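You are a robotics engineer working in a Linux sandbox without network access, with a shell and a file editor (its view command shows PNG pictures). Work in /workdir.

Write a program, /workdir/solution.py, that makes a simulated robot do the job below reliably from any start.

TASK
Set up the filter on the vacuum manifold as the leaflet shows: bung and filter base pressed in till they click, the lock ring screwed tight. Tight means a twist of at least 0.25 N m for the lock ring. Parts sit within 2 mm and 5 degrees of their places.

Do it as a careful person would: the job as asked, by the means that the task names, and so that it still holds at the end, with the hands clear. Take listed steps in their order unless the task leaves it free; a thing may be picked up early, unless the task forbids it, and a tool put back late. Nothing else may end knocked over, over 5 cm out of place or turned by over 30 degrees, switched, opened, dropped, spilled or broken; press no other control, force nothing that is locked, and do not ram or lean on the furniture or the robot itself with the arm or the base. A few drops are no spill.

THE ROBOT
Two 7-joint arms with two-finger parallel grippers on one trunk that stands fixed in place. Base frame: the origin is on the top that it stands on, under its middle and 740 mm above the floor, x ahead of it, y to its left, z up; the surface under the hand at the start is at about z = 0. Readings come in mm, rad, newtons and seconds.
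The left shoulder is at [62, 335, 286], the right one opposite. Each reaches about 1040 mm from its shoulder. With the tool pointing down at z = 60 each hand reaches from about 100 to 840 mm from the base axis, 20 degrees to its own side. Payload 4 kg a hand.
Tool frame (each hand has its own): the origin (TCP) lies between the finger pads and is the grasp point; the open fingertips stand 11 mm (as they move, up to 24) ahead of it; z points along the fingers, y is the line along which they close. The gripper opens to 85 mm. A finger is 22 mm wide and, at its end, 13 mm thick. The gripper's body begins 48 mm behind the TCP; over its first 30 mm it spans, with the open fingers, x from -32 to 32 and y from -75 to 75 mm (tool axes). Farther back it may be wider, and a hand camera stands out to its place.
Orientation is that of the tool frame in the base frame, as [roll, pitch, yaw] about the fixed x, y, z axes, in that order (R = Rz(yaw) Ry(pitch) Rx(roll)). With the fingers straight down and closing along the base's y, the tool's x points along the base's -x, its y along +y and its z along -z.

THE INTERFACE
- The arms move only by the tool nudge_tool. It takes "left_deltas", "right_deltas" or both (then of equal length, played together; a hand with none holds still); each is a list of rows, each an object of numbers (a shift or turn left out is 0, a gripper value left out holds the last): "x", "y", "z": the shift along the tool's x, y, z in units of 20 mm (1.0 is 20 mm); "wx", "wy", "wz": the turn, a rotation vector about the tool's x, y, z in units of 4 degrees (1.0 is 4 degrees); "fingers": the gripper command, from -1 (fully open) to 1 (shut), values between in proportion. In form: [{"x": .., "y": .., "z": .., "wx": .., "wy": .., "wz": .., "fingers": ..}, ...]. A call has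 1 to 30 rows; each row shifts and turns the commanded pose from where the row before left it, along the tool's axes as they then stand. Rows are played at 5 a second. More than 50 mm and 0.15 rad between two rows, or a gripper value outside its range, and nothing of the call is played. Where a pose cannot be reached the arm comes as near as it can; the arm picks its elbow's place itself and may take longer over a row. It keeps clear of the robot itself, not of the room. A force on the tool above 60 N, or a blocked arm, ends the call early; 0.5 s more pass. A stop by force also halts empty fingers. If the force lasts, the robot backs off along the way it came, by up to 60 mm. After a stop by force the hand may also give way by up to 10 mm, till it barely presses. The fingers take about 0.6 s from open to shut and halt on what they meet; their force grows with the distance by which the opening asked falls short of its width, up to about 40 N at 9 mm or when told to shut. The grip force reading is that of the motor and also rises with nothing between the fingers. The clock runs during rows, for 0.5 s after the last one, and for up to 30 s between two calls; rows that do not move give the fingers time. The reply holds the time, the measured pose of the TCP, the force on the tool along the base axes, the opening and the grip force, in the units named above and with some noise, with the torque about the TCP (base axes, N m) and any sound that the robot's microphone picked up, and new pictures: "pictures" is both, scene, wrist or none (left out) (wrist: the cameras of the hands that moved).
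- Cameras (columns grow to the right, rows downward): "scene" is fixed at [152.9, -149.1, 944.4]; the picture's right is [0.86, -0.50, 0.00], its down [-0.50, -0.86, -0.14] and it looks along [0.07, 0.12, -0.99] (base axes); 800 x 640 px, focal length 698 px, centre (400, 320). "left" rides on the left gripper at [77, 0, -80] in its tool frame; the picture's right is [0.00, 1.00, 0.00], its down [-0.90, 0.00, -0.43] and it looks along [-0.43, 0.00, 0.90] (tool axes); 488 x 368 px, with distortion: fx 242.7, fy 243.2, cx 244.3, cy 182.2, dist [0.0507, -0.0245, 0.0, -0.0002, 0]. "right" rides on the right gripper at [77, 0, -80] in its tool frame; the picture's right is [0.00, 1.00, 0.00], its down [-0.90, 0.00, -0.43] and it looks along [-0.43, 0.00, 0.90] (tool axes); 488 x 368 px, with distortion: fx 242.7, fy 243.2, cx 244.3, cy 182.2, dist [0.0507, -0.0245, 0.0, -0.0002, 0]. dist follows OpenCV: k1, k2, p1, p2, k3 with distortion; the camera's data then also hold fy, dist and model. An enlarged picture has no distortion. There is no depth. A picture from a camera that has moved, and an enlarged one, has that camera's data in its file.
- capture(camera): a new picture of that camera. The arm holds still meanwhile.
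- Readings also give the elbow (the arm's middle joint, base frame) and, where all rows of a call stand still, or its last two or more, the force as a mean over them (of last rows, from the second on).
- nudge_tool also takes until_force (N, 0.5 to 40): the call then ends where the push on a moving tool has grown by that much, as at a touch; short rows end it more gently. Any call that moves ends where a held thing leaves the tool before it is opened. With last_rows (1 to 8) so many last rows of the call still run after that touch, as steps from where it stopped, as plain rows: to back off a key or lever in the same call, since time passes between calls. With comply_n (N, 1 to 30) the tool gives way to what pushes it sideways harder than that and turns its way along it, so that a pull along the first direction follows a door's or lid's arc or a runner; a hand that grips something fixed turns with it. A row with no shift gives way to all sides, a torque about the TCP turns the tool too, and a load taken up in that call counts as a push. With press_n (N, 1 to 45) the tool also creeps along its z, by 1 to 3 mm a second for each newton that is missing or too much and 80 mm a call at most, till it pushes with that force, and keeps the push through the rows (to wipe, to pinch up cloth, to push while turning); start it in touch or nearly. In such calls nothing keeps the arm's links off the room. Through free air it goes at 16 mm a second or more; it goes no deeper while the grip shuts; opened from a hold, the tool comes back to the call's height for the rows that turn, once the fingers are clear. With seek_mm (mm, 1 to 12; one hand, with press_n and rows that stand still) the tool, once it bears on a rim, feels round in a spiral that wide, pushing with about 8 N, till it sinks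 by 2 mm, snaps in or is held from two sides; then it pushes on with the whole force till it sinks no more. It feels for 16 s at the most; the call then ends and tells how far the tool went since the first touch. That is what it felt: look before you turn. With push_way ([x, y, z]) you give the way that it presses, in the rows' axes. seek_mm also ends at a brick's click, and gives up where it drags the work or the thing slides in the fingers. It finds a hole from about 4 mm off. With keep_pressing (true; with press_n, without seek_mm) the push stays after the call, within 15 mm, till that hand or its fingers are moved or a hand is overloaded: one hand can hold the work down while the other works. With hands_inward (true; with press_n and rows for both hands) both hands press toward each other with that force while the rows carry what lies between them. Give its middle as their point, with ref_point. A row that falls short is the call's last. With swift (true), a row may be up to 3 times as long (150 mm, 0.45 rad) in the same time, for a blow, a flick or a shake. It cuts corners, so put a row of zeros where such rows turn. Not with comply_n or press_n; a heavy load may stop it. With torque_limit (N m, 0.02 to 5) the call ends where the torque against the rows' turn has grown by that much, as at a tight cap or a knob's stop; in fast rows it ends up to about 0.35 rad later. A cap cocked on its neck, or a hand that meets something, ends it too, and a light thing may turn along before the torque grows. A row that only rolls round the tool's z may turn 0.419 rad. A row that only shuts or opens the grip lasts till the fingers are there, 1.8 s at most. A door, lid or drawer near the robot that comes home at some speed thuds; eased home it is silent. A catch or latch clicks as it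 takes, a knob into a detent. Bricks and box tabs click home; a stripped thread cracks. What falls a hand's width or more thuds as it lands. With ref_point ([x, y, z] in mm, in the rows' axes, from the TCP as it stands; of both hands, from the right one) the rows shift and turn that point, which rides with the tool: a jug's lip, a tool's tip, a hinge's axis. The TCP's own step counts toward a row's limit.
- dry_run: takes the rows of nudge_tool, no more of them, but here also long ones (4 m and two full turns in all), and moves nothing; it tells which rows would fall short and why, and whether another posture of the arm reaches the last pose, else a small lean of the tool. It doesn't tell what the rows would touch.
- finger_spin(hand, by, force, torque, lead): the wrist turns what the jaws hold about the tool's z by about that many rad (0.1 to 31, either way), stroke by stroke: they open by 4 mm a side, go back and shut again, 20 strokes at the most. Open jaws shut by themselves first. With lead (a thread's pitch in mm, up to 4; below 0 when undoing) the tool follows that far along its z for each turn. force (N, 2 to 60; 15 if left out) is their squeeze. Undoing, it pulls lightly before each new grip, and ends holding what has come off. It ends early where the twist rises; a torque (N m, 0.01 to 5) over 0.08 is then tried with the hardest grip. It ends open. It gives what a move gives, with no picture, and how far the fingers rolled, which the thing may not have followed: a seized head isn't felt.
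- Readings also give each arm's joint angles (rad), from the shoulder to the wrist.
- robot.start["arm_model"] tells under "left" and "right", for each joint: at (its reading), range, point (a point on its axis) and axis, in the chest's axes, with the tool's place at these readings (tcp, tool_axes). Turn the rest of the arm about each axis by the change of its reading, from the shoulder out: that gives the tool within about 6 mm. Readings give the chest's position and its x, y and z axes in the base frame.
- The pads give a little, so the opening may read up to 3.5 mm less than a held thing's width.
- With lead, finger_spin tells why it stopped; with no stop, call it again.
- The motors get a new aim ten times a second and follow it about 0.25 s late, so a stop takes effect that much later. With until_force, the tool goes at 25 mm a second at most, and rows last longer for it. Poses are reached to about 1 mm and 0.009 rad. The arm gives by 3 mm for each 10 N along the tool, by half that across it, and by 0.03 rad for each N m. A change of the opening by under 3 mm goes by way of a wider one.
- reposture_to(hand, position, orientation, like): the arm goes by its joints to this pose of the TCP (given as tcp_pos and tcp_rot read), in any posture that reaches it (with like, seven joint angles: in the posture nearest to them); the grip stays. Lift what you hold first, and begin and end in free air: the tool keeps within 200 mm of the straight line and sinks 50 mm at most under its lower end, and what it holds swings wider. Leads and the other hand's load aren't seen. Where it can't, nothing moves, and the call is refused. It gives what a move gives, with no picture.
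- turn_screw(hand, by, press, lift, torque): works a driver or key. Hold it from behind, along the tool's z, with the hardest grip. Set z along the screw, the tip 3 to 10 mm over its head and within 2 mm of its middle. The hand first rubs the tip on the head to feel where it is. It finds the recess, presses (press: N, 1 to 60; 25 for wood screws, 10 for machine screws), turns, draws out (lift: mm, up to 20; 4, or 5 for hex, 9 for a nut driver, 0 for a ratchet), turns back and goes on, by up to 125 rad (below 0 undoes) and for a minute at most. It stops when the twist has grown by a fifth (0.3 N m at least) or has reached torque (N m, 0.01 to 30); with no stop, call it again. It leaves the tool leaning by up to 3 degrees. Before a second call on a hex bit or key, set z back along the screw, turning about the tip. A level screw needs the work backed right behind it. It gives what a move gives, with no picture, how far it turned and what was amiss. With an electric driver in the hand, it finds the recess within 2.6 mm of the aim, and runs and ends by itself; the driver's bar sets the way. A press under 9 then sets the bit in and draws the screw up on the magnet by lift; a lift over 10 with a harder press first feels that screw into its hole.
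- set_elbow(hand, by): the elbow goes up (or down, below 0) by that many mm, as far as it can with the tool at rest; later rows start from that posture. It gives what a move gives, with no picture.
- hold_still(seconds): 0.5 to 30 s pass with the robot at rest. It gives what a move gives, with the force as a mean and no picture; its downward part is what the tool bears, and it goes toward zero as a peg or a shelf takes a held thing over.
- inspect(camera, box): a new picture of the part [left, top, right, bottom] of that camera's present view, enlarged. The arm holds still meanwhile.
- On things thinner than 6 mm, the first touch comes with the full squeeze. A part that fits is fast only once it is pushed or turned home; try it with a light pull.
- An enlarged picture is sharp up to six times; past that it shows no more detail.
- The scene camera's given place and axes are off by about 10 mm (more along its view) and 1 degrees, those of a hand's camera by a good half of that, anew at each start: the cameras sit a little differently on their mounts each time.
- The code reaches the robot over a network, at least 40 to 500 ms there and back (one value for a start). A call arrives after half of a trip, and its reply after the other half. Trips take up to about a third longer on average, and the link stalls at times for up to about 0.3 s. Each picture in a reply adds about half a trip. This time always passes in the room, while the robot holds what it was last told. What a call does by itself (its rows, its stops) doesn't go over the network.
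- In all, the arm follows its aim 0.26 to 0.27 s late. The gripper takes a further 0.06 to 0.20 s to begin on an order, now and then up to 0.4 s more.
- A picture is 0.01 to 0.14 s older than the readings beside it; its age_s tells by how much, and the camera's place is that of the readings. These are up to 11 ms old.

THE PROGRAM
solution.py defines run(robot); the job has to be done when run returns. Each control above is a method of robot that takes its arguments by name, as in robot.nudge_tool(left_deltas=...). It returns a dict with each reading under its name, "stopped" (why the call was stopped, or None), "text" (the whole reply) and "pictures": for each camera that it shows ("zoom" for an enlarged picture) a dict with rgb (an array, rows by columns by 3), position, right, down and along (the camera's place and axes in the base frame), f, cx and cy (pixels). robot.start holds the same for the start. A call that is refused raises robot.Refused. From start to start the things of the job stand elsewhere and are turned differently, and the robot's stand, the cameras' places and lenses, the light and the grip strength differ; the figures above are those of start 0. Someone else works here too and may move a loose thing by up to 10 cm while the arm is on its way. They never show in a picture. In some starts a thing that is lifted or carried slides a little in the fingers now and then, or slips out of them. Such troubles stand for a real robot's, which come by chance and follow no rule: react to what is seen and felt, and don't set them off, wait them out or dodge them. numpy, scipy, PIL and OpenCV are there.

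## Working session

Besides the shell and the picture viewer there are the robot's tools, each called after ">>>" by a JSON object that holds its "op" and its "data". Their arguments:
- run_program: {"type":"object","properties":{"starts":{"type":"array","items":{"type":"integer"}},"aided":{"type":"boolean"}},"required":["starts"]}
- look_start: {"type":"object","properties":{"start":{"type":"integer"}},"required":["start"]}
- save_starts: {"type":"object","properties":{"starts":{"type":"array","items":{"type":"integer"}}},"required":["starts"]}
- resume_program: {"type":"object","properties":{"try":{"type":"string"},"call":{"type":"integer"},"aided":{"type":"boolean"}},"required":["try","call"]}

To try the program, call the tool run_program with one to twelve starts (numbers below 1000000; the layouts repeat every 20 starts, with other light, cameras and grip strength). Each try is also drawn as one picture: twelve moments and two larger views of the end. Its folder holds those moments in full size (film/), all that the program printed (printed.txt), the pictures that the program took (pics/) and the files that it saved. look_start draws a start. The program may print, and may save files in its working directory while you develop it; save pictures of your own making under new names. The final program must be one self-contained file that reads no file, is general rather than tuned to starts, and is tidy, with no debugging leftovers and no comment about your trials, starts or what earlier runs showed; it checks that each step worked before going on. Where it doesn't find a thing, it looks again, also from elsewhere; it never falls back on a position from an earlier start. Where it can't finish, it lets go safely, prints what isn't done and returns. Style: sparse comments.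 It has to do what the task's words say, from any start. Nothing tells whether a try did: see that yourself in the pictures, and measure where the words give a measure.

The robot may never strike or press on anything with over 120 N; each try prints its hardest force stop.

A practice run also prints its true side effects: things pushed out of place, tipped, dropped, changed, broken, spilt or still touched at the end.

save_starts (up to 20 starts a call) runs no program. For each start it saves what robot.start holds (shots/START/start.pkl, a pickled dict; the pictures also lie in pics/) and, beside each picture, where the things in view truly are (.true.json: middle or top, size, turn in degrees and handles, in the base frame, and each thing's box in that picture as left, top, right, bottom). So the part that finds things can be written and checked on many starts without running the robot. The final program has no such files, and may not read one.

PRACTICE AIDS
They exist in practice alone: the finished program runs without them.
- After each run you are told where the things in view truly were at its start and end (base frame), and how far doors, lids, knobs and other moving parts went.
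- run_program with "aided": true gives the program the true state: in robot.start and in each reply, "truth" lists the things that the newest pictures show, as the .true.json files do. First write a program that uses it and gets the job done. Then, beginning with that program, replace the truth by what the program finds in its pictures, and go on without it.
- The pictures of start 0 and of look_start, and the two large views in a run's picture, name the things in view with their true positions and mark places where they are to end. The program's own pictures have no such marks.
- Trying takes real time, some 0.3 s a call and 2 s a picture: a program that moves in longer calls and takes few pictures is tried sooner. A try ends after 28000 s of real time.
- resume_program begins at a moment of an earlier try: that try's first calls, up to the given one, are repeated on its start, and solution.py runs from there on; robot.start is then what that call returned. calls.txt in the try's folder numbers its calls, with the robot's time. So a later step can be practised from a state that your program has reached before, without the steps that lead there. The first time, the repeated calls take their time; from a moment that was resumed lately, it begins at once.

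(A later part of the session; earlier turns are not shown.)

```bash
cd /workdir; sed -n 1,260p src/f_job.py
```

```text
# ---------------------------------------------------------------- the job

BENCH, REACH = np.array([(-20, -360), (600, 380)]), np.array([(-100, -620), (740, 620)])
STATIONS = grid((120, -430), (560, 450), 220)
PARKS = np.array([(400, 540, 410), (400, 330, 410), (350, 240, 410), (280, 200, 410)])
HEADINGS = range(0, 360, 15)
# Turns of the hand, and the port's place in the tool frame, for finding how a hand's camera sits.
SIGHTS = [(0, (20, 0, 190)), (-80, (20, 50, 170)), (-80, (0, -15, 70)), (0, (-20, 10, 55)), (80, (5, 10, 70)),
          (80, (25, -55, 170))]
PECKS = [np.zeros(3)] * 2 + [leaning(a)[:, 0] * r for r, n in ((0.7, 6), (1.4, 10)) for a in np.arange(n) * 360 / n]
STROKE, RING_GRIP = 36.0, 26.0


def best_of(fits):
    return max(fits, key=lambda fit: fit[0])


def points_down(hand):
    return tilt_of(hand) > 110


class Job:
    def __init__(self, robot):
        self.link = Link(robot)
        self.arms = left, right = Arm(self.link, "left"), Arm(self.link, "right")
        left.other, right.other = right, left
        self.things, self.stack, self.scene_error = {}, [], np.zeros(3)
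        self.planner = Planner(self.arms, self.things)
        self.travel = self.planner.travel
        self.axis, self.tight, self.shaken, self.mistaken = None, False, False, []

    # Finding things

    def park(self, arm):
        """Takes the hand out of the way; it stays near the trunk as long as the room isn't known."""
        places = PARKS[0 if "manifold" in self.things else -1:] * (1, arm.outward, 1)
        if np.linalg.norm(places - arm.pose[:3, 3], axis=1).min() > 20:
            self.travel([Choice(arm, [pose(place, tool_axes(h * arm.outward))], 40 * k)
                         for k, place in enumerate(places) for h in (-60, -30, 0)], 85)
        arm.parked = arm.berth()

    def loose(self):
        return [name for name in PARTS if name not in self.stack]

    def places(self, name, spots):
        """Where the thing may rest, as (spots, floor): on the table in front of the leaflet, or on another thing."""
        points, free, raised = np.pad(spots, ((0, 0), (0, 1))), np.ones(len(spots), bool), []

        def gaps(other, block=0):
            return SHAPES[other].blocks[block].placed(self.things[other]).gaps(points)

        if name != "leaflet" and "leaflet" in self.things:
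            local = carried(np.linalg.inv(self.things["leaflet"]), points)
            free = (local[:, 0] < -5) | (abs(local[:, 1]) > 220)
        if name == "stand":
            free &= gaps("manifold") > 25
        if name in PARTS:
            free &= gaps("manifold", 1) > SHAPES[name].radius - 8
            raised.append((spots[free & (gaps("manifold") < 1)], PLATE_TOP))
            free &= gaps("manifold") > 1e-6
        if name in PARTS and "stand" in self.things:
            free &= gaps("stand") > 8
            raised.append((spots[gaps("stand") <= 8], POST_TOP if name == "disc" else STAND_TOP))
        if name in self.loose()[:1] and self.shaken:
            on_stack = spots[np.linalg.norm(points - self.axis, axis=1) < 25]
            raised += [(on_stack, PARTS[name].seat + more) for more in (0, PARTS[name].entry)]
        return [(spots[free], 0)] + raised

    def notice(self, view, names, area, wanted=None):
        """Looks for the things over the area; gives the names of those that it sees."""
        seen = []
        for name in names:
            shape, known = SHAPES[name], self.things.get(name)
            aside = known is not None and name != wanted
            if aside and not (abs(known[:2, 3] - area.mean(0)) < np.ptp(area, axis=0) / 2).all():
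                continue
            step = 1.2 * shape.spacing
            places = self.places(name, grid(*area, step))
            fit = (0, None) if known is None else view.fit(shape, known, reach=6)
            for tilts in (shape.tilts[:2], () if aside else shape.tilts[2:]):
                if tilts and (fit[0] < SURE or (name == wanted and name in PARTS and 0 in tilts)):
                    found = best_of(view.search(shape, spots, step, [floor], tilts) for spots, floor in places)
                    fit = fit if aside and found[0] < SURE else best_of([fit, found])
            if fit[0] > SURE or (fit[0] > SEEN and all(np.linalg.norm((fit[1] - T)[:2, 3]) > 25 for T in self.mistaken)):
                self.things[name] = fit[1]
                seen.append(name)
        return seen

    def survey(self, names, wanted=None):
        picture = self.link.zoom("scene")
        view = View(picture, shifted(camera_of(picture), -self.scene_error))
        seen = self.notice(view, names, BENCH, wanted)
        return seen + self.notice(view, [wanted], REACH, wanted) if wanted and wanted not in seen else seen

    def look_for(self, name, choices=()):
        """Brings a hand over the thing: by one of the choices or else from place to place; gives that arm."""
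        names = ["stand"] + self.loose() if name in PARTS else [name]
        last = self.things[name][:2, 3] if name in self.things else BENCH.mean(0)
        stations = [s for s in STATIONS if "manifold" in self.things or np.linalg.norm(s) < 420]
        for spot in [None] * bool(choices) + sorted(stations, key=lambda s: np.linalg.norm(s - last)):
            if spot is not None:
                arm = self.arms[int(spot[1] < 0)]
                self.park(arm.other)
                choices = [Choice(arm, [pose((*spot, 290), tool_axes(h))]) for h in HEADINGS[::2]]
            with suppress(NoWay):
                arm = self.travel(choices, 85).arm
                under = at_height(arm.pose @ pose((-15, 0, 0)), 0)[:3, 3]
                if name in self.notice(arm.look(under), names, under[:2] + [[-170], [170]], name):
                    return arm
                self.things.pop(name, None)
        raise Failed(f"the {name} is nowhere to be seen")

    def find_port(self):
        """Finds the port, and by it how the cameras really sit."""
        from_scene = "manifold" in self.survey(["leaflet", "manifold"])
        if not from_scene:
            self.look_for("manifold")
        first_guess = self.things["manifold"][:3, 3]
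        port, sights = first_guess + UP * PORT_TOP, []
        for arm in self.arms:
            self.park(arm.other)
            ahead = heading_of(port - arm.points[1])
            for swing, place in SIGHTS:
                self.travel([Choice(arm, [pose(port, tool_axes(ahead + swing + more)) @ pose(-np.array(place))], abs(more))
                             for more in (0, -20, 20, -40, 40)])
                if not sights:
                    if not self.notice(arm.look(port, 150), ["manifold"], port[:2] + [[-60], [60]], "manifold"):
                        self.look_for("manifold")
                    port = self.things["manifold"][:3, 3] + UP * PORT_TOP
                view = arm.look(port, 36)
                score, T = view.search(SHAPES["port"], grid(port[:2] - 18, port[:2] + 18, 1.5), 1.5, (-8, -4, 0, 4, 8))
                if T is not None:
                    score, T = view.fit(SHAPES["port"], T, (50, 50, 30, 1e-4, 1e-4, 1), reach=1.2)
                if score > SEEN:
                    sights.append((arm, arm.pose, unit(T[:3, 3] + UP * PORT_TOP - view.eye) @ view.axes))
                    port, misses = self.adjust_cameras(port, sights)
            if not sights or sum(s[0] is arm and miss < 0.6 for s, miss in zip(sights, misses)) < 4:
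                raise Failed(f"the {arm.side} hand doesn't see the port well")
        self.axis = port * (1, 1, 0)
        self.things["port"], self.things["manifold"] = pose(self.axis), pose(self.axis, self.things["manifold"][:3, :3])
        self.scene_error = (first_guess - self.axis) * from_scene
        if "leaflet" in self.things:
            self.things["leaflet"] = shifted(self.things["leaflet"], -self.scene_error)

    def adjust_cameras(self, port, sights):
        """Sets the cameras' mount errors so that all lines of sight meet in the port; gives it and how far each misses."""
        def misses(x):
            for arm, error in zip(self.arms, x[2:].reshape(2, 6)):
                arm.mount_error = pose(4 * error[:3], turn(0.007 * error[3:]))
            seen = [(carried(np.linalg.inv(T @ arm.mount @ arm.mount_error), np.r_[x[:2], PORT_TOP]), way)
                    for arm, T, way in sights]
            return np.array([np.cross(point, way) for point, way in seen])

        x = least_squares(lambda x: np.r_[misses(x).ravel() / 0.1, x[2:]], np.r_[port[:2], np.zeros(12)],
                          loss="soft_l1", f_scale=2).x
        return np.r_[x[:2], PORT_TOP], np.linalg.norm(misses(x), axis=1)

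    # Handling parts

    def grips(self, name, T, arms):
        """The choices for taking the part in this pose, each with a stop over it and the grip."""
        waists, tilt, along = PARTS[name].waists, tilt_of(T), heading_of(T[:3, 2])
        if tilt < 45:
            # A leaning hand holds with the lower corners of its pads.
            grips = [(pose(carried(T, UP * (waists[0] + abs(lean) / 25)), tool_axes(h, lean)) @ pose((8 * np.sign(lean), 0, -20)),
                      2 * abs(lean)) for h in HEADINGS for lean in (0, 25, -25, 45)]
        else:
            leans = ([(h, lean, 0) for h in HEADINGS[::2] for lean in (-30, -45, 45, 60)] if tilt > 135 else
                     [(along, -30, 0), (along, -45, 0), (along + 180, 45, 0), (along + 180, 60, 0)])
            leans += [(h, lean, 200) for h in (HEADINGS[::2] if tilt > 135 else (along, along + 180)) for lean in (0, 25)]
            point = carried(T, UP * waists[1 + int(tilt > 135)])
            grips = [(pose(point, tool_axes(h, lean)) @ pose(UP * -15), cost) for h, lean, cost in leans]
        return [Choice(arm, [at_height(G, SHAPES[name].span(T)[1] + 48), G], cost) for G, cost in grips for arm in arms]

    def on_stack(self, name):
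        return name in self.things and np.linalg.norm(self.things[name][:2, 3] - self.axis[:2]) < 30

    def touching(self, name):
        return [name] + ["port", *self.stack] * int(self.on_stack(name))

    def go_over(self, name, opening):
        """Finds the part and brings a hand over it; gives that arm, its pose and the grip."""
        choices = []
        if name in self.things:
            T = self.things[name]
            over = at_height(pose(SHAPES[name].centre(T)), max(250, SHAPES[name].span(T)[1] + 130))[:3, 3]
            choices = [Choice(arm, [pose(over, tool_axes(h)) @ pose((aside, 0, 0))], aside / 5)
                       for arm in self.arms for h in HEADINGS for aside in (0, 90)]
            with suppress(NoWay):
                best = self.planner.plan(self.grips(name, T, self.arms), opening, self.touching(name))[0]
                choices = [c._replace(cost=c.cost + angle_between(best.stops[0], c.stops[0]) / 5)
                           for c in choices if c.arm is best.arm]
        finder = self.look_for(name, choices)
        for arms in ([finder], self.arms):
            with suppress(NoWay):
                arm, stops, _ = self.travel(self.grips(name, self.things[name], arms), opening, self.touching(name))
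                return arm, *stops
            self.park(finder)
        self.mistaken.append(self.things.pop(name))
        raise Failed(f"the {name} can't be reached")

    def take(self, name):
        shape = SHAPES[name]
        arm, *stops = self.go_over(name, 2 * shape.radius + 14)
        expected = self.things[name]
        view = arm.look(shape.centre(expected), np.hypot(shape.radius, shape.height / 2) + 10)
        score, T = view.fit(shape, expected)
        propped = view.fit(shape, view.fit(shape, T, LOOSE, 6)[1], LOOSE, 2)
        if propped[0] > score + 0.12:
            score, T = propped
        if score < SEEN:
            self.mistaken.append(self.things.pop(name))
            raise Failed(f"the {name} isn't where it seemed to be")
        self.things[name] = T
        over, G = (T @ np.linalg.inv(expected) @ stop for stop in stops)
        try:
            for share in (0.3, 0.8, 1, 1):
                arm.move([between(over, G, share)], stride=5, until_force=5)
        except Stopped:
            if arm.halted_at[2, 3] > G[2, 3] + 5:
                raise
            arm.move([shifted(arm.halted_at, UP * 1.5)], stride=5)
        arm.pinch(name)
        held = np.linalg.inv(arm.pose) @ T
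        arm.load, arm.width = name, arm.read("opening")
        arm.grip = pose(held[:3, 3] * (1, 0, 1), turn([0, np.arctan2(held[0, 2], held[2, 2]), 0]))
        arm.move([shifted(arm.pose, UP * 15)], stride=5)
        arm.move([shifted(arm.pose, UP * (70 if self.on_stack(name) else 40))])
        return arm

    def gauge_grip(self, arm):
        """Looks how the part now sits in the fingers, where it may have slid or swung."""
        shape, T = SHAPES[arm.load], arm.pose @ arm.grip
        view = arm.look(shape.centre(T), np.hypot(shape.radius, shape.height / 2) + 15)
        best = (SEEN, T)
        for swings in ((0,), (-0.06, 0.06, -0.14, 0.14)):
            for swing, slid in product(swings if best[0] < SURE else (), range(0, 13, 2)):
                guess = shifted(arm.pose @ pose(UP * 12, turn([0, swing, 0])) @ shifted(arm.grip, UP * -12), UP * -slid)
                best = best_of([best, view.fit(shape, guess, (1, 0.3, 3, 1e-4, 0.01, 1e-4), 2, arm.pose[:3, :3])])
        arm.grip = np.linalg.inv(arm.pose) @ best[1]

    def holding(self, arm, foot, spin=0, along=UP):
        """The hand's pose that puts the held part's foot there, with its axis turned the shortest way to along."""
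        axes = (arm.pose @ arm.grip)[:3, :3]
        swing = unit(np.cross(axes[:, 2], along)) * np.arccos(np.clip(axes[:, 2] @ along, -1, 1))
        return pose(foot, leaning(spin) @ turn(swing) @ axes) @ np.linalg.inv(arm.grip)

    def let_go(self, arm, push=0.0):
        """Takes the load off the part, opens and goes up."""
        name, arm.load = arm.load, None
        self.things[name] = arm.pose @ arm.grip
        arm.shift(np.r_[0.3 * arm.force[:2], 0.3 * max(push, 0)])
        arm.fingers(2 * SHAPES[name].radius + 12)
        arm.move([at_height(arm.pose, max(arm.pose[2, 3], SHAPES[name].span(self.things[name])[1]) + 45)], stride=15)

    def put_down(self, arm):
        """Sets the held part on a free spot; if it isn't upright, a quarter turn nearer to that where the hand can."""
        shape = SHAPES[arm.load]
```

```bash
cd /workdir; sed -n 260,512p src/f_job.py
```

```text
        shape = SHAPES[arm.load]
        self.gauge_grip(arm)
        T = arm.pose @ arm.grip
        turns = [(UP if tilt_of(T) < 135 else -unit(arm.pose[:3, 2] * (1, 1, 0)), 0), (T[:3, 2], 400)]
        spots, blocks = np.pad(grid((140, -300), (500, 300), 20), ((0, 0), (0, 1))), self.planner.blocks()
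        room = np.min([block.gaps(spots + UP * 5) for block in blocks[1:]], axis=0)
        room = np.minimum(room, cdist(spots[:, :2], [a.points[1, :2] for a in self.arms]).min(1) - 170)
        hand, choices = hand_balls(2 * shape.radius + 14), []
        for _ in range(12):
            k = np.argmax(np.minimum(room, 130) - np.linalg.norm(spots - T[:3, 3] * (1, 1, 0), axis=1) / 10)
            for spin, (along, cost) in product(HEADINGS[::2], turns):
                G = self.holding(arm, spots[k], spin, along)
                G = shifted(G, spots[k] - shape.centre(G @ arm.grip) * (1, 1, 0) - UP * shape.span(G @ arm.grip)[0])
                if points_down(G) and arm.postures(G, (-30, 0, 30)):
                    if 45 < tilt_of(G @ arm.grip) < 135:
                        cost += self.planner.foresee(self.grips(arm.load, G @ arm.grip, self.arms), hand, blocks)
                    choices.append(Choice(arm, [shifted(G, UP * 90), G], cost + 0.5 * max(110 - room[k], 0)))
            room[np.linalg.norm(spots - spots[k], axis=1) < 70] = 0
        try:
            G = self.travel(choices).stops[-1]
        except NoWay:
            G = shifted(arm.pose, UP * -shape.span(arm.pose @ arm.grip)[0])
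        arm.play(steps(arm.pose, [shifted(G, UP * 8)], 5), rest=3, until_force=3)
        self.sink(arm, G[2, 3] - 6, lambda: 1.5)
        self.let_go(arm)

    def sink(self, arm, z, limit):
        """Lowers the hand toward z, giving way sideways, till it pushes with limit(); gives that push."""
        tare, force, touching = arm.force.clip(-1, 1), np.zeros(3), False
        for _ in range(60):
            left = arm.pose[2, 3] - z
            if left < 0.2 or force[2] > limit():
                break
            give = 0.25 * force[:2] * (np.linalg.norm(force[:2]) > 0.6)
            if touching or left < 4:
                stopped = arm.shift(np.r_[give, -0.7])
            else:
                stopped = arm.shift(np.r_[give, -min(left - 3.5, 12)], stride=1, until_force=2.5)
            force = arm.force - tare
            touching = stopped or force[2] > 1
        return force[2]

    def insert(self, arm):
        """Lowers the held part onto the stack, feeling round for the way in, and lets go."""
        name, heard = arm.load, len(self.link.sounds)
        part = PARTS[name]
        foot = self.axis + UP * (part.seat + part.drop)
        homes = [self.holding(arm, foot, spin) for spin in HEADINGS]
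        self.travel([Choice(arm, [shifted(G, UP * (part.entry + 45)), G]) for G in homes], touching=["port", *self.stack])
        for k, peck in enumerate(PECKS):
            afresh = k in (0, 1, 8)
            if afresh:
                arm.move([self.holding(arm, foot + UP * (part.entry + 45))], stride=10)
                self.gauge_grip(arm)
            home = self.holding(arm, foot + peck)
            for gap in (20, 11, 6, 3.5, 2)[0 if afresh else 3:]:
                if arm.play(steps(arm.pose, [shifted(home, UP * (part.entry + gap))], 5), rest=2, until_force=3):
                    break

            def short():
                return arm.pose[2, 3] - home[2, 3]

            push = self.sink(arm, home[2, 3] - 1.5 - 3 * part.clicks, lambda: 8 if part.clicks and short() < 15 else 3.5)
            if short() < 5 and "snap" in self.link.sounds[heard:] if part.clicks else short() < 3:
                return self.let_go(arm, push)
            arm.move([at_height(home, max(home[2, 3] + part.entry, arm.pose[2, 3]) + 6)], stride=3)
        arm.move([shifted(arm.pose, UP * 40)], stride=10)
        raise Failed(f"the {name} doesn't go on")

    def put_on(self, arm):
        name, heard = arm.load, len(self.link.sounds)
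        try:
            self.insert(arm)
        except Failed:
            # A part that slips over the stack may well fall into its place.
            if arm.load or np.linalg.norm(arm.pose[:2, 3] - self.axis[:2]) > 70:
                raise
            self.things[name] = pose(self.axis + UP * PARTS[name].seat)
            self.planner.withdraw(arm)
        if not ("snap" in self.link.sounds[heard:] if PARTS[name].clicks else self.sits([arm], name, PARTS[name].seat)):
            raise Failed(f"the {name} doesn't sit right")
        self.stack.append(name)

    def sits(self, arms, name, z):
        """Looks whether the part stands straight on the stack, with its foot at z."""
        top = max(SHAPES[n].span(self.things[n])[1] for n in [name] + self.stack)
        choices = [Choice(arm, [pose(self.axis + UP * (top + 45), tool_axes(h)) @ pose((45, 0, 0))])
                   for arm in arms for h in HEADINGS]
        shape = SHAPES[name].above(PARTS[name].hidden)
        for _ in range(3):
            arm = self.travel(choices, 85).arm
            view = arm.look(self.axis + UP * (z + (shape.height + PARTS[name].hidden) / 2), 50)
            score, T = best_of(view.fit(shape, pose(self.axis + UP * (z + more)), (0.3, 0.3, 5, 0.01, 0.01, 1e-3), 1.5)
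                               for more in range(0, 11, 2))
            if score > SEEN:
                self.things[name] = T
                if abs(T[2, 3] - z) < 1.8 and tilt_of(T) < 4:
                    return True
            choices = [c for c in choices if c.arm is arm and angle_between(c.stops[0], arm.pose) > 50]
        return False

    def add_part(self):
        name = self.loose()[0]
        self.survey(["stand"] + self.loose(), name)
        if self.shaken and self.stack[2:] and not self.on_stack(name):
            top = self.stack[-1]
            if not self.sits(self.arms, top, PARTS[top].seat):
                raise Failed(f"the {self.stack.pop()} has left its place")
            self.clear_hands()
        arm = self.take(name)
        self.shaken, tilt = False, tilt_of(arm.pose @ arm.grip)
        # The base would hardly stay standing on its stem, so it goes from lying straight into the bung.
        if tilt < 45 or (tilt < 135 and name == "base" and points_down(self.holding(arm, self.axis))):
            self.put_on(arm)
        else:
            self.put_down(arm)

    # Screwing

    def from_side(self, heading, tilt, z, back):
        return pose(self.axis + UP * z - leaning(heading)[:, 0] * back, tool_axes(heading, tilt))

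    def screwed(self, T, degrees):
        """The pose after a right-hand turn down the stack's thread."""
        return pose(self.axis - UP * PITCH * degrees / 360, leaning(-degrees)) @ shifted(T, -self.axis)

    def side_grips(self, arms, tilts, z, back, swings=()):
        """The choices for reaching in at the stack, each arm from its own side, which leaves room for the other."""
        choices = []
        for arm, heading, tilt in product(arms, range(80, 201, 6), tilts):
            G = self.from_side(-arm.outward * heading, tilt, z, back)
            stops = [G @ pose(UP * -75), G, *(self.screwed(G, swing) for swing in swings)]
            choices.append(Choice(arm, stops, abs(tilt - tilts[0]) + abs(heading - 105) / 4))
        return choices

    def reach_in(self, choices, opening):
        arm, stops, _ = self.travel(choices, opening, ["port", *self.stack])
        for share in (0.4, 0.8, 1, 1):
            arm.move([between(*stops[:2], share)], stride=5, until_force=5)
        return arm, stops[1]

    def back_out(self, arm, opening):
        arm.fingers(opening)
        arm.move([arm.pose @ pose(UP * -75)], stride=10)

    def twist(self, arm):
        """The twist between the two hands, about the stack."""
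        return (arm.read("moment")[2] - arm.other.read("moment")[2]) / 2

    def screw(self, arm, start):
        """Turns the ring stroke by stroke, gently till it binds and then by degrees till it is tight."""
        z, binding = self.things["ring"][2, 3], False
        for _ in range(45):
            begin = at_height(start, z + RING_GRIP)
            arm.move([self.screwed(begin, angle_between(begin, arm.pose) * k) for k in (0.75, 0.5, 0.25, 0)], opening=66)
            arm.move([begin])
            arm.pinch("ring", 0 if binding else 53)
            if binding:
                twists = []
                for _ in range(24):
                    arm.play([self.screwed(arm.pose, 0.8)], rest=3)
                    twists.append(self.twist(arm))
                    if twists[-1] > 1.4 * TWIST or sum(twist > TWIST for twist in twists) > 1:
                        return
                binding = False
            else:
                binding = arm.play([self.screwed(arm.pose, a) for a in np.linspace(0, STROKE, 19)[1:]], torque_limit=0.18)
                binding = binding or self.twist(arm) > 0.18
                z = max(z - PITCH * angle_between(begin, arm.pose) / 360, RING_HOME)
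            arm.fingers(66)
        raise Failed("the ring doesn't get tight")

    def tighten(self):
        """One hand holds the base, which would turn along, while the other screws the ring down."""
        holder, _ = self.reach_in(self.side_grips(self.arms, (72, 65), 90, 10), 64)
        arm = holder.other
        strokes = self.side_grips([arm], (58, 52), RING_HOME + RING_GRIP + 3, 10, np.linspace(0, STROKE, 4))
        try:
            holder.pinch("base")
            _, start = self.reach_in(strokes, 72)
            try:
                self.screw(arm, start)
            finally:
                self.back_out(arm, 72)
            self.park(arm)
            holder.shift(UP * 0)
            holder.shift(UP * 0.3 * self.sink(holder, holder.pose[2, 3] - 8, lambda: 8))
        finally:
            self.back_out(holder, 64)
        self.tight = self.sits([holder], "ring", RING_HOME)
        if not self.tight:
            raise Failed("the ring isn't down on its thread")

    def latched(self):
        """A latch snaps as it takes and pops as it lets go."""
        return self.link.sounds.count("snap") - self.link.sounds.count("pop") >= 2

    def click_bung(self):
        """Pinches the bung's head under the base and presses it in again, if need be after easing it up."""
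        arm, grip = self.reach_in(self.side_grips(self.arms, (60,), 80, back=24), 46)
        try:
            arm.pinch("bung")
            for lift in (0, 3):
                if not self.latched():
                    arm.shift(UP * lift, stride=1)
                    push = self.sink(arm, grip[2, 3] - 6, lambda: 6)
                    arm.shift(np.r_[0.3 * arm.force[:2], 0.2 * push])
        finally:
            self.back_out(arm, 46)
        if not self.latched():
            raise Failed("the bung didn't click")

    # The order of things

    def clear_hands(self):
        for arm in self.arms:
            if arm.load:
                self.put_down(arm)
            self.planner.withdraw(arm)
            self.park(arm)

    def next_step(self):
        if self.axis is None:
            return self.find_port
        if self.loose():
            return self.add_part
        if not self.tight:
            return self.tighten
        return None if self.latched() else self.click_bung

    def do(self):
        troubles = 0
        self.survey(["leaflet", "manifold"])
        for _ in range(40):
            step = self.next_step()
            try:
                self.clear_hands()
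                if step is None:
                    break
                step()
            except (Failed, self.link.robot.Refused) as trouble:
                print(f"Trouble: {trouble}.")
                troubles, self.shaken = troubles + 1, True
                self.planner.failed += self.planner.latest
                if troubles > 10:
                    break
        undone = ([f"the {name} isn't on" for name in self.loose()] + ["the ring isn't tight"] * (not self.tight)
                  + ["the bung or the base isn't clicked in"] * (not self.latched()))
        print("Not done: " + "; ".join(undone) + "." if undone else "The filter is set up.")


def run(robot):
    Job(robot).do()
```

```bash
cd /workdir; cat src/c_view.py; cat dev.py; cat build.py; cat lg.sh; cat fake.py; cat t23.py; cat t28.py; cat t13.py
```

```text
# ---------------------------------------------------------------- seeing

RESTING = (50, 50, 0.01, 1e-4, 1e-4, 1)
LOOSE = (5, 5, 5, 0.1, 0.1, 0.1)
SEEN, SURE = 0.4, 0.6


def camera_of(picture):
    axes = np.column_stack([picture["right"], picture["down"], picture["along"]])
    return pose(picture["position"], Rotation.from_matrix(axes).as_matrix())


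class View:
    """An undistorted picture, in which shapes are searched for and fitted."""

    def __init__(self, picture, camera):
        self.eye, self.axes = camera[:3, 3], camera[:3, :3]
        self.f, self.principal = picture["f"], np.array([picture["cx"], picture["cy"]]) - 0.5
        self.tone = np.log(cv2.GaussianBlur(np.asarray(picture["rgb"], np.float32), (0, 0), 0.8) + 8)
        self.size = np.array(self.tone.shape[1::-1])
        red, green, blue = np.moveaxis(self.tone, 2, 0)
        cool = blue - red
        mat = (cool > 0.17) & (cool < 0.55)
        mat_cool, mat_light = (np.median(cool[mat]), np.median(green[mat])) if mat.mean() > 0.03 else (0.3, 4.9)
        pale = ramp(mat_cool - cool, 0.05, 0.13) * ramp(cool, -0.45, -0.3)
        self.paints = {"red": ramp(red - green, 0.3, 0.5), "blue": ramp(cool - mat_cool, 0.25, 0.42), "pale": pale,
                       "yellow": ramp(green - blue, 0.25, 0.45) * ramp(red - green, 0.55, 0.4),
                       "white": pale * ramp(green - mat_light, 0, 0.2),
                       "glass": pale * ramp(green - mat_light, 0.55, 0.35) * ramp(green - mat_light, -0.5, -0.3)}
        gx, gy = (cv2.Sobel(self.tone, cv2.CV_32F, d, 1 - d) / 8 for d in (1, 0))
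        along, across = (gx * gx - gy * gy).sum(2), 2 * (gx * gy).sum(2)
        strength, angle = ramp(np.hypot(along, across) ** 0.5, 0.01, 0.04), np.arctan2(across, along) / 2
        self.edges = np.array([strength * np.cos(angle - k * np.pi / 12) ** 16 for k in range(12)])

    def project(self, points):
        seen = self.axes.T @ points.reshape(-1, 3).T - (self.eye @ self.axes)[:, None]
        pixels = seen[:2] * (self.f / np.maximum(seen[2], 1)) + self.principal[:, None]
        return pixels.T.reshape(*points.shape[:-1], 2)

    def scale(self, point):
        return self.f / max((point - self.eye) @ self.axes[:, 2], 30)

    def normals(self, points, ways):
        """The directions across the edges in the picture, and their numbers among self.edges."""
        normals = unit(self.project(points + 0.1 * ways) - self.project(points))[:, ::-1] * [1, -1]
        return normals, np.rint(np.arctan2(normals[:, 1], normals[:, 0]) * 12 / np.pi).astype(int) % 12

    def read(self, image, pixels, layer=0):
        column, row = (np.rint(pixels[..., k]).astype(np.int32) for k in (0, 1))
        inside = (column >= 0) & (column < self.size[0]) & (row >= 0) & (row < self.size[1])
        return image.take((layer * self.size[1] + row) * self.size[0] + column, mode="clip") * inside

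    def paint_match(self, shape, T, faces, shifts=np.zeros(3)):
        painted, bare = (self.read(self.paints[shape.paint], self.project(points + shifts[..., None, :]))
                         for points in (faces, carried(T, shape.bare)))
        return np.maximum(painted.sum(-1) / max(len(faces), 1) - bare.sum(-1) / max(len(shape.bare), 1), 0)

    def nearest_edges(self, points, normals, reach):
        """For each point the offset in pixels to the best edge along its normal, and how clear that edge is."""
        offsets = np.arange(-reach - 1, reach + 1.01, 0.5)
        scan = (self.project(points)[:, None] + offsets[:, None] * normals[:, None]).astype(np.float32)
        tones = cv2.remap(self.tone, scan[..., 0], scan[..., 1], cv2.INTER_CUBIC, borderMode=cv2.BORDER_REPLICATE)
        slope = np.linalg.norm(tones[:, 2:] - tones[:, :-2], axis=2)
        before, here, after = slope[:, :-2], slope[:, 1:-1], slope[:, 2:]
        found = offsets[2:-2] + 0.25 * (before - after) / np.minimum(before - 2 * here + after, -1e-6)
        peak = (here >= before) & (here >= after)
        best = np.arange(len(points)), (peak * np.sqrt(here) / (1 + (offsets[2:-2] / reach) ** 2)).argmax(1)
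        inside = ((scan[:, [0, -1]] >= 0) & (scan[:, [0, -1]] < self.size)).all((1, 2))
        return np.clip(found[best], -reach, reach), (peak * ramp(here, 0.01, 0.04))[best] * inside

    def fit(self, shape, T, leeway=RESTING, reach=4.0, axes=np.eye(3)):
        """Moves the shape onto the picture's edges, as far as leeway along and about axes allows; gives (score, pose)."""
        scale = self.scale(shape.centre(T))
        fine = max(2, 0.6 * scale)
        stiffness, moved = np.diag((fine / np.array(leeway)) ** 2), np.zeros(6)
        for pixels in np.geomspace(max(fine, reach * scale), fine, 8):
            points, ways, _ = shape.outline(T, self.eye)
            normals, _ = self.normals(points, ways)
            offsets, clear = self.nearest_edges(points, normals, pixels)
            centre = shape.centre(T)
            motions = [*axes.T, *(np.cross(axis, points - centre) for axis in axes.T)]
            J = np.column_stack([((self.project(points + 1e-3 * m) - self.project(points)) * normals).sum(1) * 1e3
                                 for m in motions])
            change = np.zeros(6)
            for _ in range(4):
                weight = 100 / len(points) * clear / (1 + (3 * (offsets - J @ change) / pixels) ** 2)
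                change = np.linalg.solve(J.T * weight @ J + stiffness, J.T * weight @ offsets - stiffness @ moved)
            moved += change
            T = pose(centre + axes @ change[:3], turn(axes @ change[3:])) @ shifted(T, -centre)
        return self.rate(shape, T, fine), T

    def rate(self, shape, T, fine):
        points, ways, faces = shape.outline(T, self.eye)
        normals, layers = self.normals(points, ways)
        offsets, _ = self.nearest_edges(points, normals, fine)
        match = self.read(self.edges, self.project(points) + offsets[:, None] * normals, layers)
        return (match * ramp(abs(offsets) / fine, 1, 0.5)).mean() * np.sqrt(self.paint_match(shape, T, faces))

    def search(self, shape, spots, step, floors=(0,), tilts=(0,)):
        """The best (score, pose) of the shape resting over one of the spots."""
        if not len(spots):
            return 0.0, None
        width = 2 * int(0.6 * step * self.scale(np.r_[spots.mean(0), 0]) + 0.5) + 1
        edges = np.array([cv2.dilate(e, np.ones((width, width), np.uint8)) for e in self.edges])
        rests = [(heading, tilt, floor) for tilt in tilts for floor in floors
                 for heading in (range(0, 360, 12) if tilt % 180 else shape.turns)]
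        tiles = np.floor(spots / (20 * step)) @ [1, 1000]
        found = {}
        for tile in np.unique(tiles):
            here = np.pad(spots[tiles == tile], ((0, 0), (0, 1)))
            columns = self.project(here[:, None] + grid((0, 0, 0), (0, 0, 70), 10))
            if self.read(self.paints[shape.paint], columns).max() < 0.7:
                continue
            for rest in rests:
                T = shape.resting(here.mean(0)[:2], *rest)
                points, ways, faces = shape.outline(T, self.eye)
                painted = self.paint_match(shape, T, faces[::1 + len(faces) // 20], here - here.mean(0))
                shifts, painted = (here - here.mean(0))[painted > 0.3], painted[painted > 0.3]
                if len(shifts):
                    match = self.read(edges, self.project(points + shifts[:, None]), self.normals(points, ways)[1])
                    scores = match.mean(1) * np.sqrt(painted)
                    for _ in range(3):
                        best = shifts[scores.argmax()]
                        found.setdefault(rest[1:], []).append((scores.max(), shifted(T, best)))
                        scores = scores * (np.linalg.norm(shifts - best, axis=1) > 1.5 * step)
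        fits = [self.fit(shape, T, reach=1.2 * step)
                for kind in found.values() for _, T in sorted(kind, key=lambda f: -f[0])[:6]]
        return max(fits, key=lambda f: f[0], default=(0.0, None))


# ---- dev
import time, pickle, sys
np.set_printoptions(precision=2, suppress=True, linewidth=200)
NM={'bung':'rubber bung','base':'filter base','disc':'sintered filter disc','funnel':'filter funnel','ring':'lock ring','stand':'filter parts stand','leaflet':'filter leaflet'}
DEV={'n':0,'job':None,'truth':{},'pic':0}
def LOG(*a):
    j=DEV['job']; open('log.txt','a').write(f"[{DEV['n']} {j.link.reading['time'] if j else 0:.0f}s cpu{time.process_time():.0f}] "+' '.join(map(str,a))+'\n')
_call=Link.call
def call(self,control,**k):
    DEV['n']+=1
    try: r=_call(self,control,**k)
    except self.robot.Refused as e: LOG('REFUSED',control,e); raise
    ex=[l[:150] for l in r['text'].split('\n') if not l.startswith(('time','left_','right_','chest','left joints','right joints','hardest','stops so','truth','taken'))]
    if ex and control!='inspect': LOG('   !',ex)
    if control=='inspect': DEV['pic']+=1
    for t in r.get('truth',[]) or []: DEV['truth'][t['name']]=t
    return r
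Link.call=call
def tru(name):
    t=DEV['truth'].get(NM.get(name)); return (t['centre'],t['tilt']) if t else ''
_vi=View.__init__
def vi(self,picture,camera): _vi(self,picture,camera); self.id=DEV['n']; self.rgb=picture['rgb']; self.camera=camera; self.picture=picture; self.last=None
View.__init__=vi
def snap(v,items,tag):
    im=np.ascontiguousarray(np.asarray(v.rgb)[...,::-1]).copy()
    for sh,T in items:
        if T is None: continue
        for u in v.project(sh.outline(T,v.eye)[0]): cv2.circle(im,tuple(np.rint(u).astype(int).tolist()),1,(255,0,255),-1)
    cv2.imwrite(f'v{v.id:04d}_{tag}.jpg',im)
    pickle.dump((v.camera,[T for _,T in items],DEV['truth'],[(a.pose,a.grip) for a in DEV['job'].arms]),open(f'v{v.id:04d}_{tag}.pkl','wb'))
def nameof(shape): return next((n for n,s in SHAPES.items() if s is shape or (s.paint==shape.paint and s.height==shape.height and n in PARTS)),'?')
_fit=View.fit; _search=View.search
def search(self,shape,*a,**k):
    DEV['quiet']=True; t=time.process_time(); r=_search(self,shape,*a,**k); DEV['quiet']=False; n=nameof(shape)
    if r[0]>0.2: LOG(f'   search {n} {r[0]:.2f}',shape.centre(r[1]),f'tilt {tilt_of(r[1]):.0f} {time.process_time()-t:.1f}s',tru(n))
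    return r
def fit(self,shape,T,leeway=RESTING,*a,**k):
    r=_fit(self,shape,T,leeway,*a,**k); n=nameof(shape)
    if not DEV.get('quiet'):
        if r[0]>0.2: LOG(f'   fit {n} {r[0]:.2f}',shape.centre(r[1]),'moved',shape.centre(r[1])-shape.centre(T),f'tilt {tilt_of(r[1]):.1f}',tru(n))
        if not DEV.get('noticing') and (self.last is None or r[0]>self.last): self.last=r[0]; snap(self,[(shape,r[1])],n)
    return r
View.search=search; View.fit=fit
_notice=Job.notice
def notice(self,view,names,*a,**k):
    DEV['noticing']=True; r=_notice(self,view,names,*a,**k); DEV['noticing']=False
    LOG('  noticed',r); snap(view,[(SHAPES[n],self.things[n]) for n in r],'notice'); return r
Job.notice=notice
def wrap(cls,name,show=None):
    f=getattr(cls,name)
    def g(self,*a,**k):
        if show is None: LOG(name,*[x.side if isinstance(x,Arm) else x for x in a if isinstance(x,(Arm,str))])
        t=time.process_time()
        try: r=f(self,*a,**k)
        except Failed as e: LOG('FAILED in',name,e); raise
        if show: LOG(' ',name,show(self,r,*a),f'{time.process_time()-t:.1f}s')
        return r
    setattr(cls,name,g)
for n in('find_port','take','put_on','put_down','tighten','click_bung','let_go','screw','back_out'): wrap(Job,n)
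def desc(T): return f"{T[:3,3].round(0)} h{heading_of(np.cross(T[:3,1],-UP)):.0f} t{np.degrees(np.arcsin(np.clip(T[2,0],-1,1))):.0f}"
wrap(Planner,'plan',lambda s,r,*a:f"{r[0].arm.side} {desc(r[0].stops[0])} way {['J' if isinstance(w,Posture) else round(w[2,3]) for w in r[1]]} from q {r[0].arm.read('joint angles')}")
wrap(Job,'adjust_cameras',lambda s,r,*a:f"{r[0]} miss {r[1]} "+' '.join(f"{x.mount_error[:3,3]} {np.degrees(turn_of(x.mount_error[:3,:3]))}" for x in s.arms))
wrap(Job,'sits',lambda s,r,arms,n,z:f"{n} {r} {s.things[n][:3,3]-s.axis-UP*z} tilt {tilt_of(s.things[n]):.1f}")
wrap(Job,'sink',lambda s,r,arm,z,l:f"push {r:.1f} at {arm.pose[:3,3]} over {arm.pose[2,3]-z:.1f} F {arm.force}"+(f" foot-axis {(arm.pose@arm.grip)[:3,3]-s.axis}" if arm.load else ''))
_gg=Job.gauge_grip
def gg(self,arm):
    a=arm.grip; _gg(self,arm); LOG('  gauge',arm.load,'foot',a[:3,3],'->',arm.grip[:3,3],f'turned {angle_between(a,arm.grip):.1f}')
Job.gauge_grip=gg
wrap(Arm,'fingers',lambda s,r,o:f"{s.side} {o:.0f} -> {s.read('opening')} {s.read('grasp_force')} at {s.pose[:3,3]} F {s.force}")
_tw=Job.twist
def tw(self,arm):
    holder=arm.other; r=_tw(self,arm); LOG(f'   twist {r:.2f}',arm.read('moment'),holder.read('moment'),desc(arm.pose),arm.force,holder.read('force')); return r
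Job.twist=tw
_shift=Arm.shift
def shift(self,by,*a,**k):
    r=_shift(self,by,*a,**k); LOG('     shift',np.array(by),'->',self.pose[:3,3],self.force,'STOP' if r else ''); return r
Arm.shift=shift
_ns=Job.next_step
def ns(self):
    pickle.dump((self.things,self.stack,self.scene_error,self.axis,self.tight,self.link.sounds,[(a.mount,a.mount_error,a.load,a.grip) for a in self.arms]),open(f"state{DEV['n']:04d}.pkl",'wb'))
    LOG('=== step; stack',self.stack,self.link.sounds); return _ns(self)
Job.next_step=ns
def run(robot):
    j=Job(robot); DEV['job']=j
    if RESUME:
        DEV['n']=RESUME[0]; st=pickle.loads(RESUME[1]); j.things.update(st[0]); j.stack,j.scene_error,j.axis,j.tight,j.link.sounds=st[1:6]
        for a,s in zip(j.arms,st[6]): a.mount,a.mount_error,a.load,a.grip=s
    try: j.do()
    finally: print('sounds',j.link.sounds,'calls',DEV['n'],'pics',DEV['pic'],'cpu',round(time.process_time()),'time',j.link.reading['time'])
import sys,glob
s=''.join(open(f).read() for f in sorted(glob.glob('src/*.py')))
if len(sys.argv)>1:
    s+=open('dev.py').read()
    if len(sys.argv)>2:
        f=glob.glob(f'runs/{sys.argv[2]}*/state{int(sys.argv[3]):04d}.pkl')[0]; s+=f"RESUME=({sys.argv[3]},{open(f,'rb').read()!r})\n"
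    else: s+="RESUME=None\n"
open('solution.py','w').write(s); compile(s,'solution.py','exec')
#!/bin/bash
# lg.sh RUN from_call to_call [all]
awk -v a=$2 -v b=$3 '{n=substr($1,2)+0} n>=a && n<=b' runs/$1/log.txt | if [ -z "$4" ]; then grep -v '^\[[^]]*\]  *\(shift\|fit\|search\)'; else cat; fi | cut -c1-${W:-190}
from tv import *
class Fake:
    """kinematics only"""
    class Refused(Exception): pass
    def __init__(s,i): s.start,s.T=start(i); s.r=dict(s.start); s.cmd={}
    def bind(s,j): s.arms={a.side:a for a in j.arms}; s.cmd={k:a.pose for k,a in s.arms.items()}
    def set(s,h,T,q):
        s.cmd[h]=T; s.r.update({h+'_tcp_pos':T[:3,3],h+'_tcp_rot':Rotation.from_matrix(T[:3,:3]).as_euler('xyz'),h+'_joint angles':q})
    def nudge_tool(s,**k):
        h='left' if 'left_deltas' in k else 'right'; a=s.arms[h]; T=s.cmd[h]; q=np.array(s.r[h+'_joint angles'])
        for r in k[h+'_deltas']:
            T=T@pose([20*r.get(x,0) for x in 'xyz'],turn([np.radians(4*r.get('w'+x,0)) for x in 'xyz'])); q=a.solve(q,T)
            if a.margin(q)<0: print('  LIMIT',h,q)
            if 'fingers' in r: s.r[h+'_opening']=max((1-r['fingers'])*42.5,s.width)
        s.set(h,T,q); return dict(s.r,text='',stopped=None)
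    width=0
    def reposture_to(s,hand,position,orientation,like):
        s.set(hand,pose(position,Rotation.from_euler('xyz',orientation).as_matrix()),np.array(like)); return dict(s.r,text='',stopped=None)
def desc(T): return f"h{heading_of(np.cross(T[:3,1],-UP)):.0f}/t{np.degrees(np.arcsin(np.clip(T[2,0],-1,1))):.0f}"
def setup(i):
    r=Fake(i); j=Job(r); r.bind(j); th=pickle.load(open(f'tmp/things{i}.pkl','rb')); T=r.T
    off=np.r_[SHAPES['stand'].centre(th['stand'])[:2]-T[NM['stand']]['centre'][:2],0]
    L=T[NM['leaflet']]; A=leaning(L['yaw']+90); j.things['leaflet']=pose(np.r_[L['centre'][:2],0]-A[:,0]*96.5,A)
    M=th['manifold']; M=M if M[0,1]>0 else M@pose((0,0,0),leaning(180)); j.things['manifold']=shifted(M,-off); j.things['stand']=shifted(th['stand'],-off); j.axis=j.things['manifold'][:3,3]; j.things['port']=pose(j.axis)
    for n in PARTS: j.things[n]=SHAPES[n].resting(np.array(T[NM[n]]['centre'][:2]),0,180*(n=='base' and i==5),38*(n=='disc'))
    return r,j
from fake import *
# flips: take -> put down -> take -> insert, kinematics only
def cycle(i,name,spot=None,tilt=None,head=0,floor=0):
    r,j=setup(i); t=time.time()
    for a in j.arms: j.park(a)
    for n in PARTS:
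        if n==name: break
        j.things[n]=pose(j.axis+UP*PARTS[n].seat); j.stack.append(n)
    if spot is None: spot=SHAPES[name].centre(j.things[name])[:2]
    else: spot=np.array(spot,float) if len(spot)==2 else carried(j.things['manifold'],np.array(spot,float))[:2]
    j.things[name]=SHAPES[name].resting(spot,head,tilt,floor)
    j.gauge_grip=lambda arm:None; j.sink=lambda *a:0
    M=np.linalg.inv(j.things['manifold']); out=f'{i} {name} {carried(M,np.r_[spot,0])[:2].round()} t{tilt} h{head}: '
    soft=[b.placed(j.things['manifold']) for b in SURROUNDINGS]
    def gap(arm):
        B=arm.balls(arm.read('joint angles'),hand_balls(60),arm.pose); return min((b.gaps(B[:,:3])-B[:,3]).min() for b in soft)
    try:
        for _ in range(4):
            T=j.things[name]; r.width=0
            arm,stops,c=j.travel(j.grips(name,T,j.arms),2*SHAPES[name].radius+14,j.touching(name)); arm.move(stops[1:]); out+=f'| {arm.side[0]} grip {desc(stops[1])} c{c:.0f} g{gap(arm):.0f} '
            held=np.linalg.inv(arm.pose)@T; arm.load,arm.width=name,0; arm.grip=pose(held[:3,3]*(1,0,1),turn([0,np.arctan2(held[0,2],held[2,2]),0])); arm.move([shifted(arm.pose,UP*55)])
            tl=tilt_of(arm.pose@arm.grip)
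            if tl<45 or (tl<135 and name=='base' and points_down(j.holding(arm,j.axis))):
                p=PARTS[name]; homes=[j.holding(arm,j.axis+UP*(p.seat+p.drop),s) for s in HEADINGS]
                ch=j.travel([Choice(arm,[shifted(G,UP*(p.entry+45)),G]) for G in homes],touching=['port',*j.stack]); arm.move(ch.stops[1:]); out+=f'on {desc(ch.stops[1])} g{gap(arm):.0f} m{arm.margin(arm.read("joint angles")):.2f}'; break
            j.put_down(arm); T=j.things[name]; c=SHAPES[name].centre(T); tl=tilt_of(T)
            j.things[name]=SHAPES[name].resting(c[:2],heading_of(T[:3,2]),min(SHAPES[name].tilts,key=lambda x:abs(x-tl)),0)
            out+=f'down {carried(M,c)[:2].round()} t{tl:.0f} '; j.planner.withdraw(arm); j.park(arm)
    except Failed as e:
        import traceback; out+='FAILED '+' '.join(f'{f.name}:{f.lineno}' for f in traceback.extract_tb(e.__traceback__))+str([(a.pose[:3,3].round(),desc(a.pose),a.read('joint angles')) for a in j.arms])
    print(out,f'{time.time()-t:.0f}s',flush=True)
if __name__=='__main__':
    for c in eval(sys.argv[1]): cycle(*c)
from fake import *
i,name=int(sys.argv[1]),sys.argv[2]
r,j=setup(i)
for a in j.arms: j.park(a)
for n in PARTS:
    if n==name: break
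    j.things[n]=pose(j.axis+UP*PARTS[n].seat); j.stack.append(n)
P=j.planner; op=2*SHAPES[name].radius+14; hand=hand_balls(op); blocks=P.blocks(); fewer=P.blocks([name])
for c in j.grips(name,j.things[name],j.arms):
    h=round(heading_of(np.cross(c.stops[1][:3,1],-UP)))
    if c.cost>0 or h%45: continue
    arm=c.arm; balls=np.vstack([balls_at(T,hand) for T in steps(c.stops[0],c.stops,15)]); out=f'{arm.side} {desc(c.stops[1])} hand {crowding(balls,fewer,arm.other.berth()):.0f} post {len(arm.postures(c.stops[-1]))} '
    for way in P.ways(arm,c.stops[0]) if arm.postures(c.stops[-1]) else ():
        there=P.rehearse(arm,arm.read('joint angles'),arm.pose,way); work=None if there is None else P.rehearse(arm,there[-1],c.stops[0],c.stops)
        if work is None: out+='| - '; continue
        B=np.vstack([arm.balls(q,hand) for q in there[2:]]+[arm.balls(q,hand[:0]) for q in work])
        out+=f"| {'J' if len(way)>1 and isinstance(way[1],Posture) else ''} b{crowding(B,blocks):.0f} o{crowding(B,[],arm.other.berth()):.0f} s{strain(arm,work):.0f} "
    print(out[:230])
from fake import *
for i in map(int,sys.argv[1:]):
    r,j=setup(i); t=time.time(); out=f'{i} port {j.axis[:2].round()} '
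    try:
        for a in j.arms: j.park(a)
        for n in PARTS: j.things[n]=pose(j.axis+UP*PARTS[n].seat); j.stack.append(n)
        h,G=j.reach_in(j.side_grips(j.arms,(72,65),90,10),64); h.fingers(47); out+=f'hold {h.side} {desc(G)} m{h.margin(h.read("joint angles")):.2f} '
        arm,=(a for a in j.arms if a is not h)
        strokes=j.side_grips([arm],(58,52),RING_HOME+RING_GRIP+3,10,np.linspace(0,STROKE,4))
        _,G=j.reach_in(strokes,72); gaps=[];ms=[]
        for k in range(10):
            arm.move([j.screwed(shifted(G,-3*UP),STROKE/9*k)]); B=arm.balls(arm.read('joint angles'),hand_balls(66),arm.pose); O=arm.other.berth(); gaps.append((cdist(B[:,:3],O[:,:3])-B[:,3:]-O[:,3]).min()); ms.append(arm.margin(arm.read('joint angles')))
        out+=f'screw {desc(G)} gap {min(gaps):.0f} m{min(ms):.2f} '
        j.back_out(arm,72); j.park(arm); j.back_out(h,64); j.park(h)
        a,G=j.reach_in(j.side_grips(j.arms,(60,),80,back=24),46); out+=f'click {a.side} {desc(G)}'
    except Failed as e: out+='FAILED '+str(e)
    print(out,f'{time.time()-t:.0f}s',flush=True)
```

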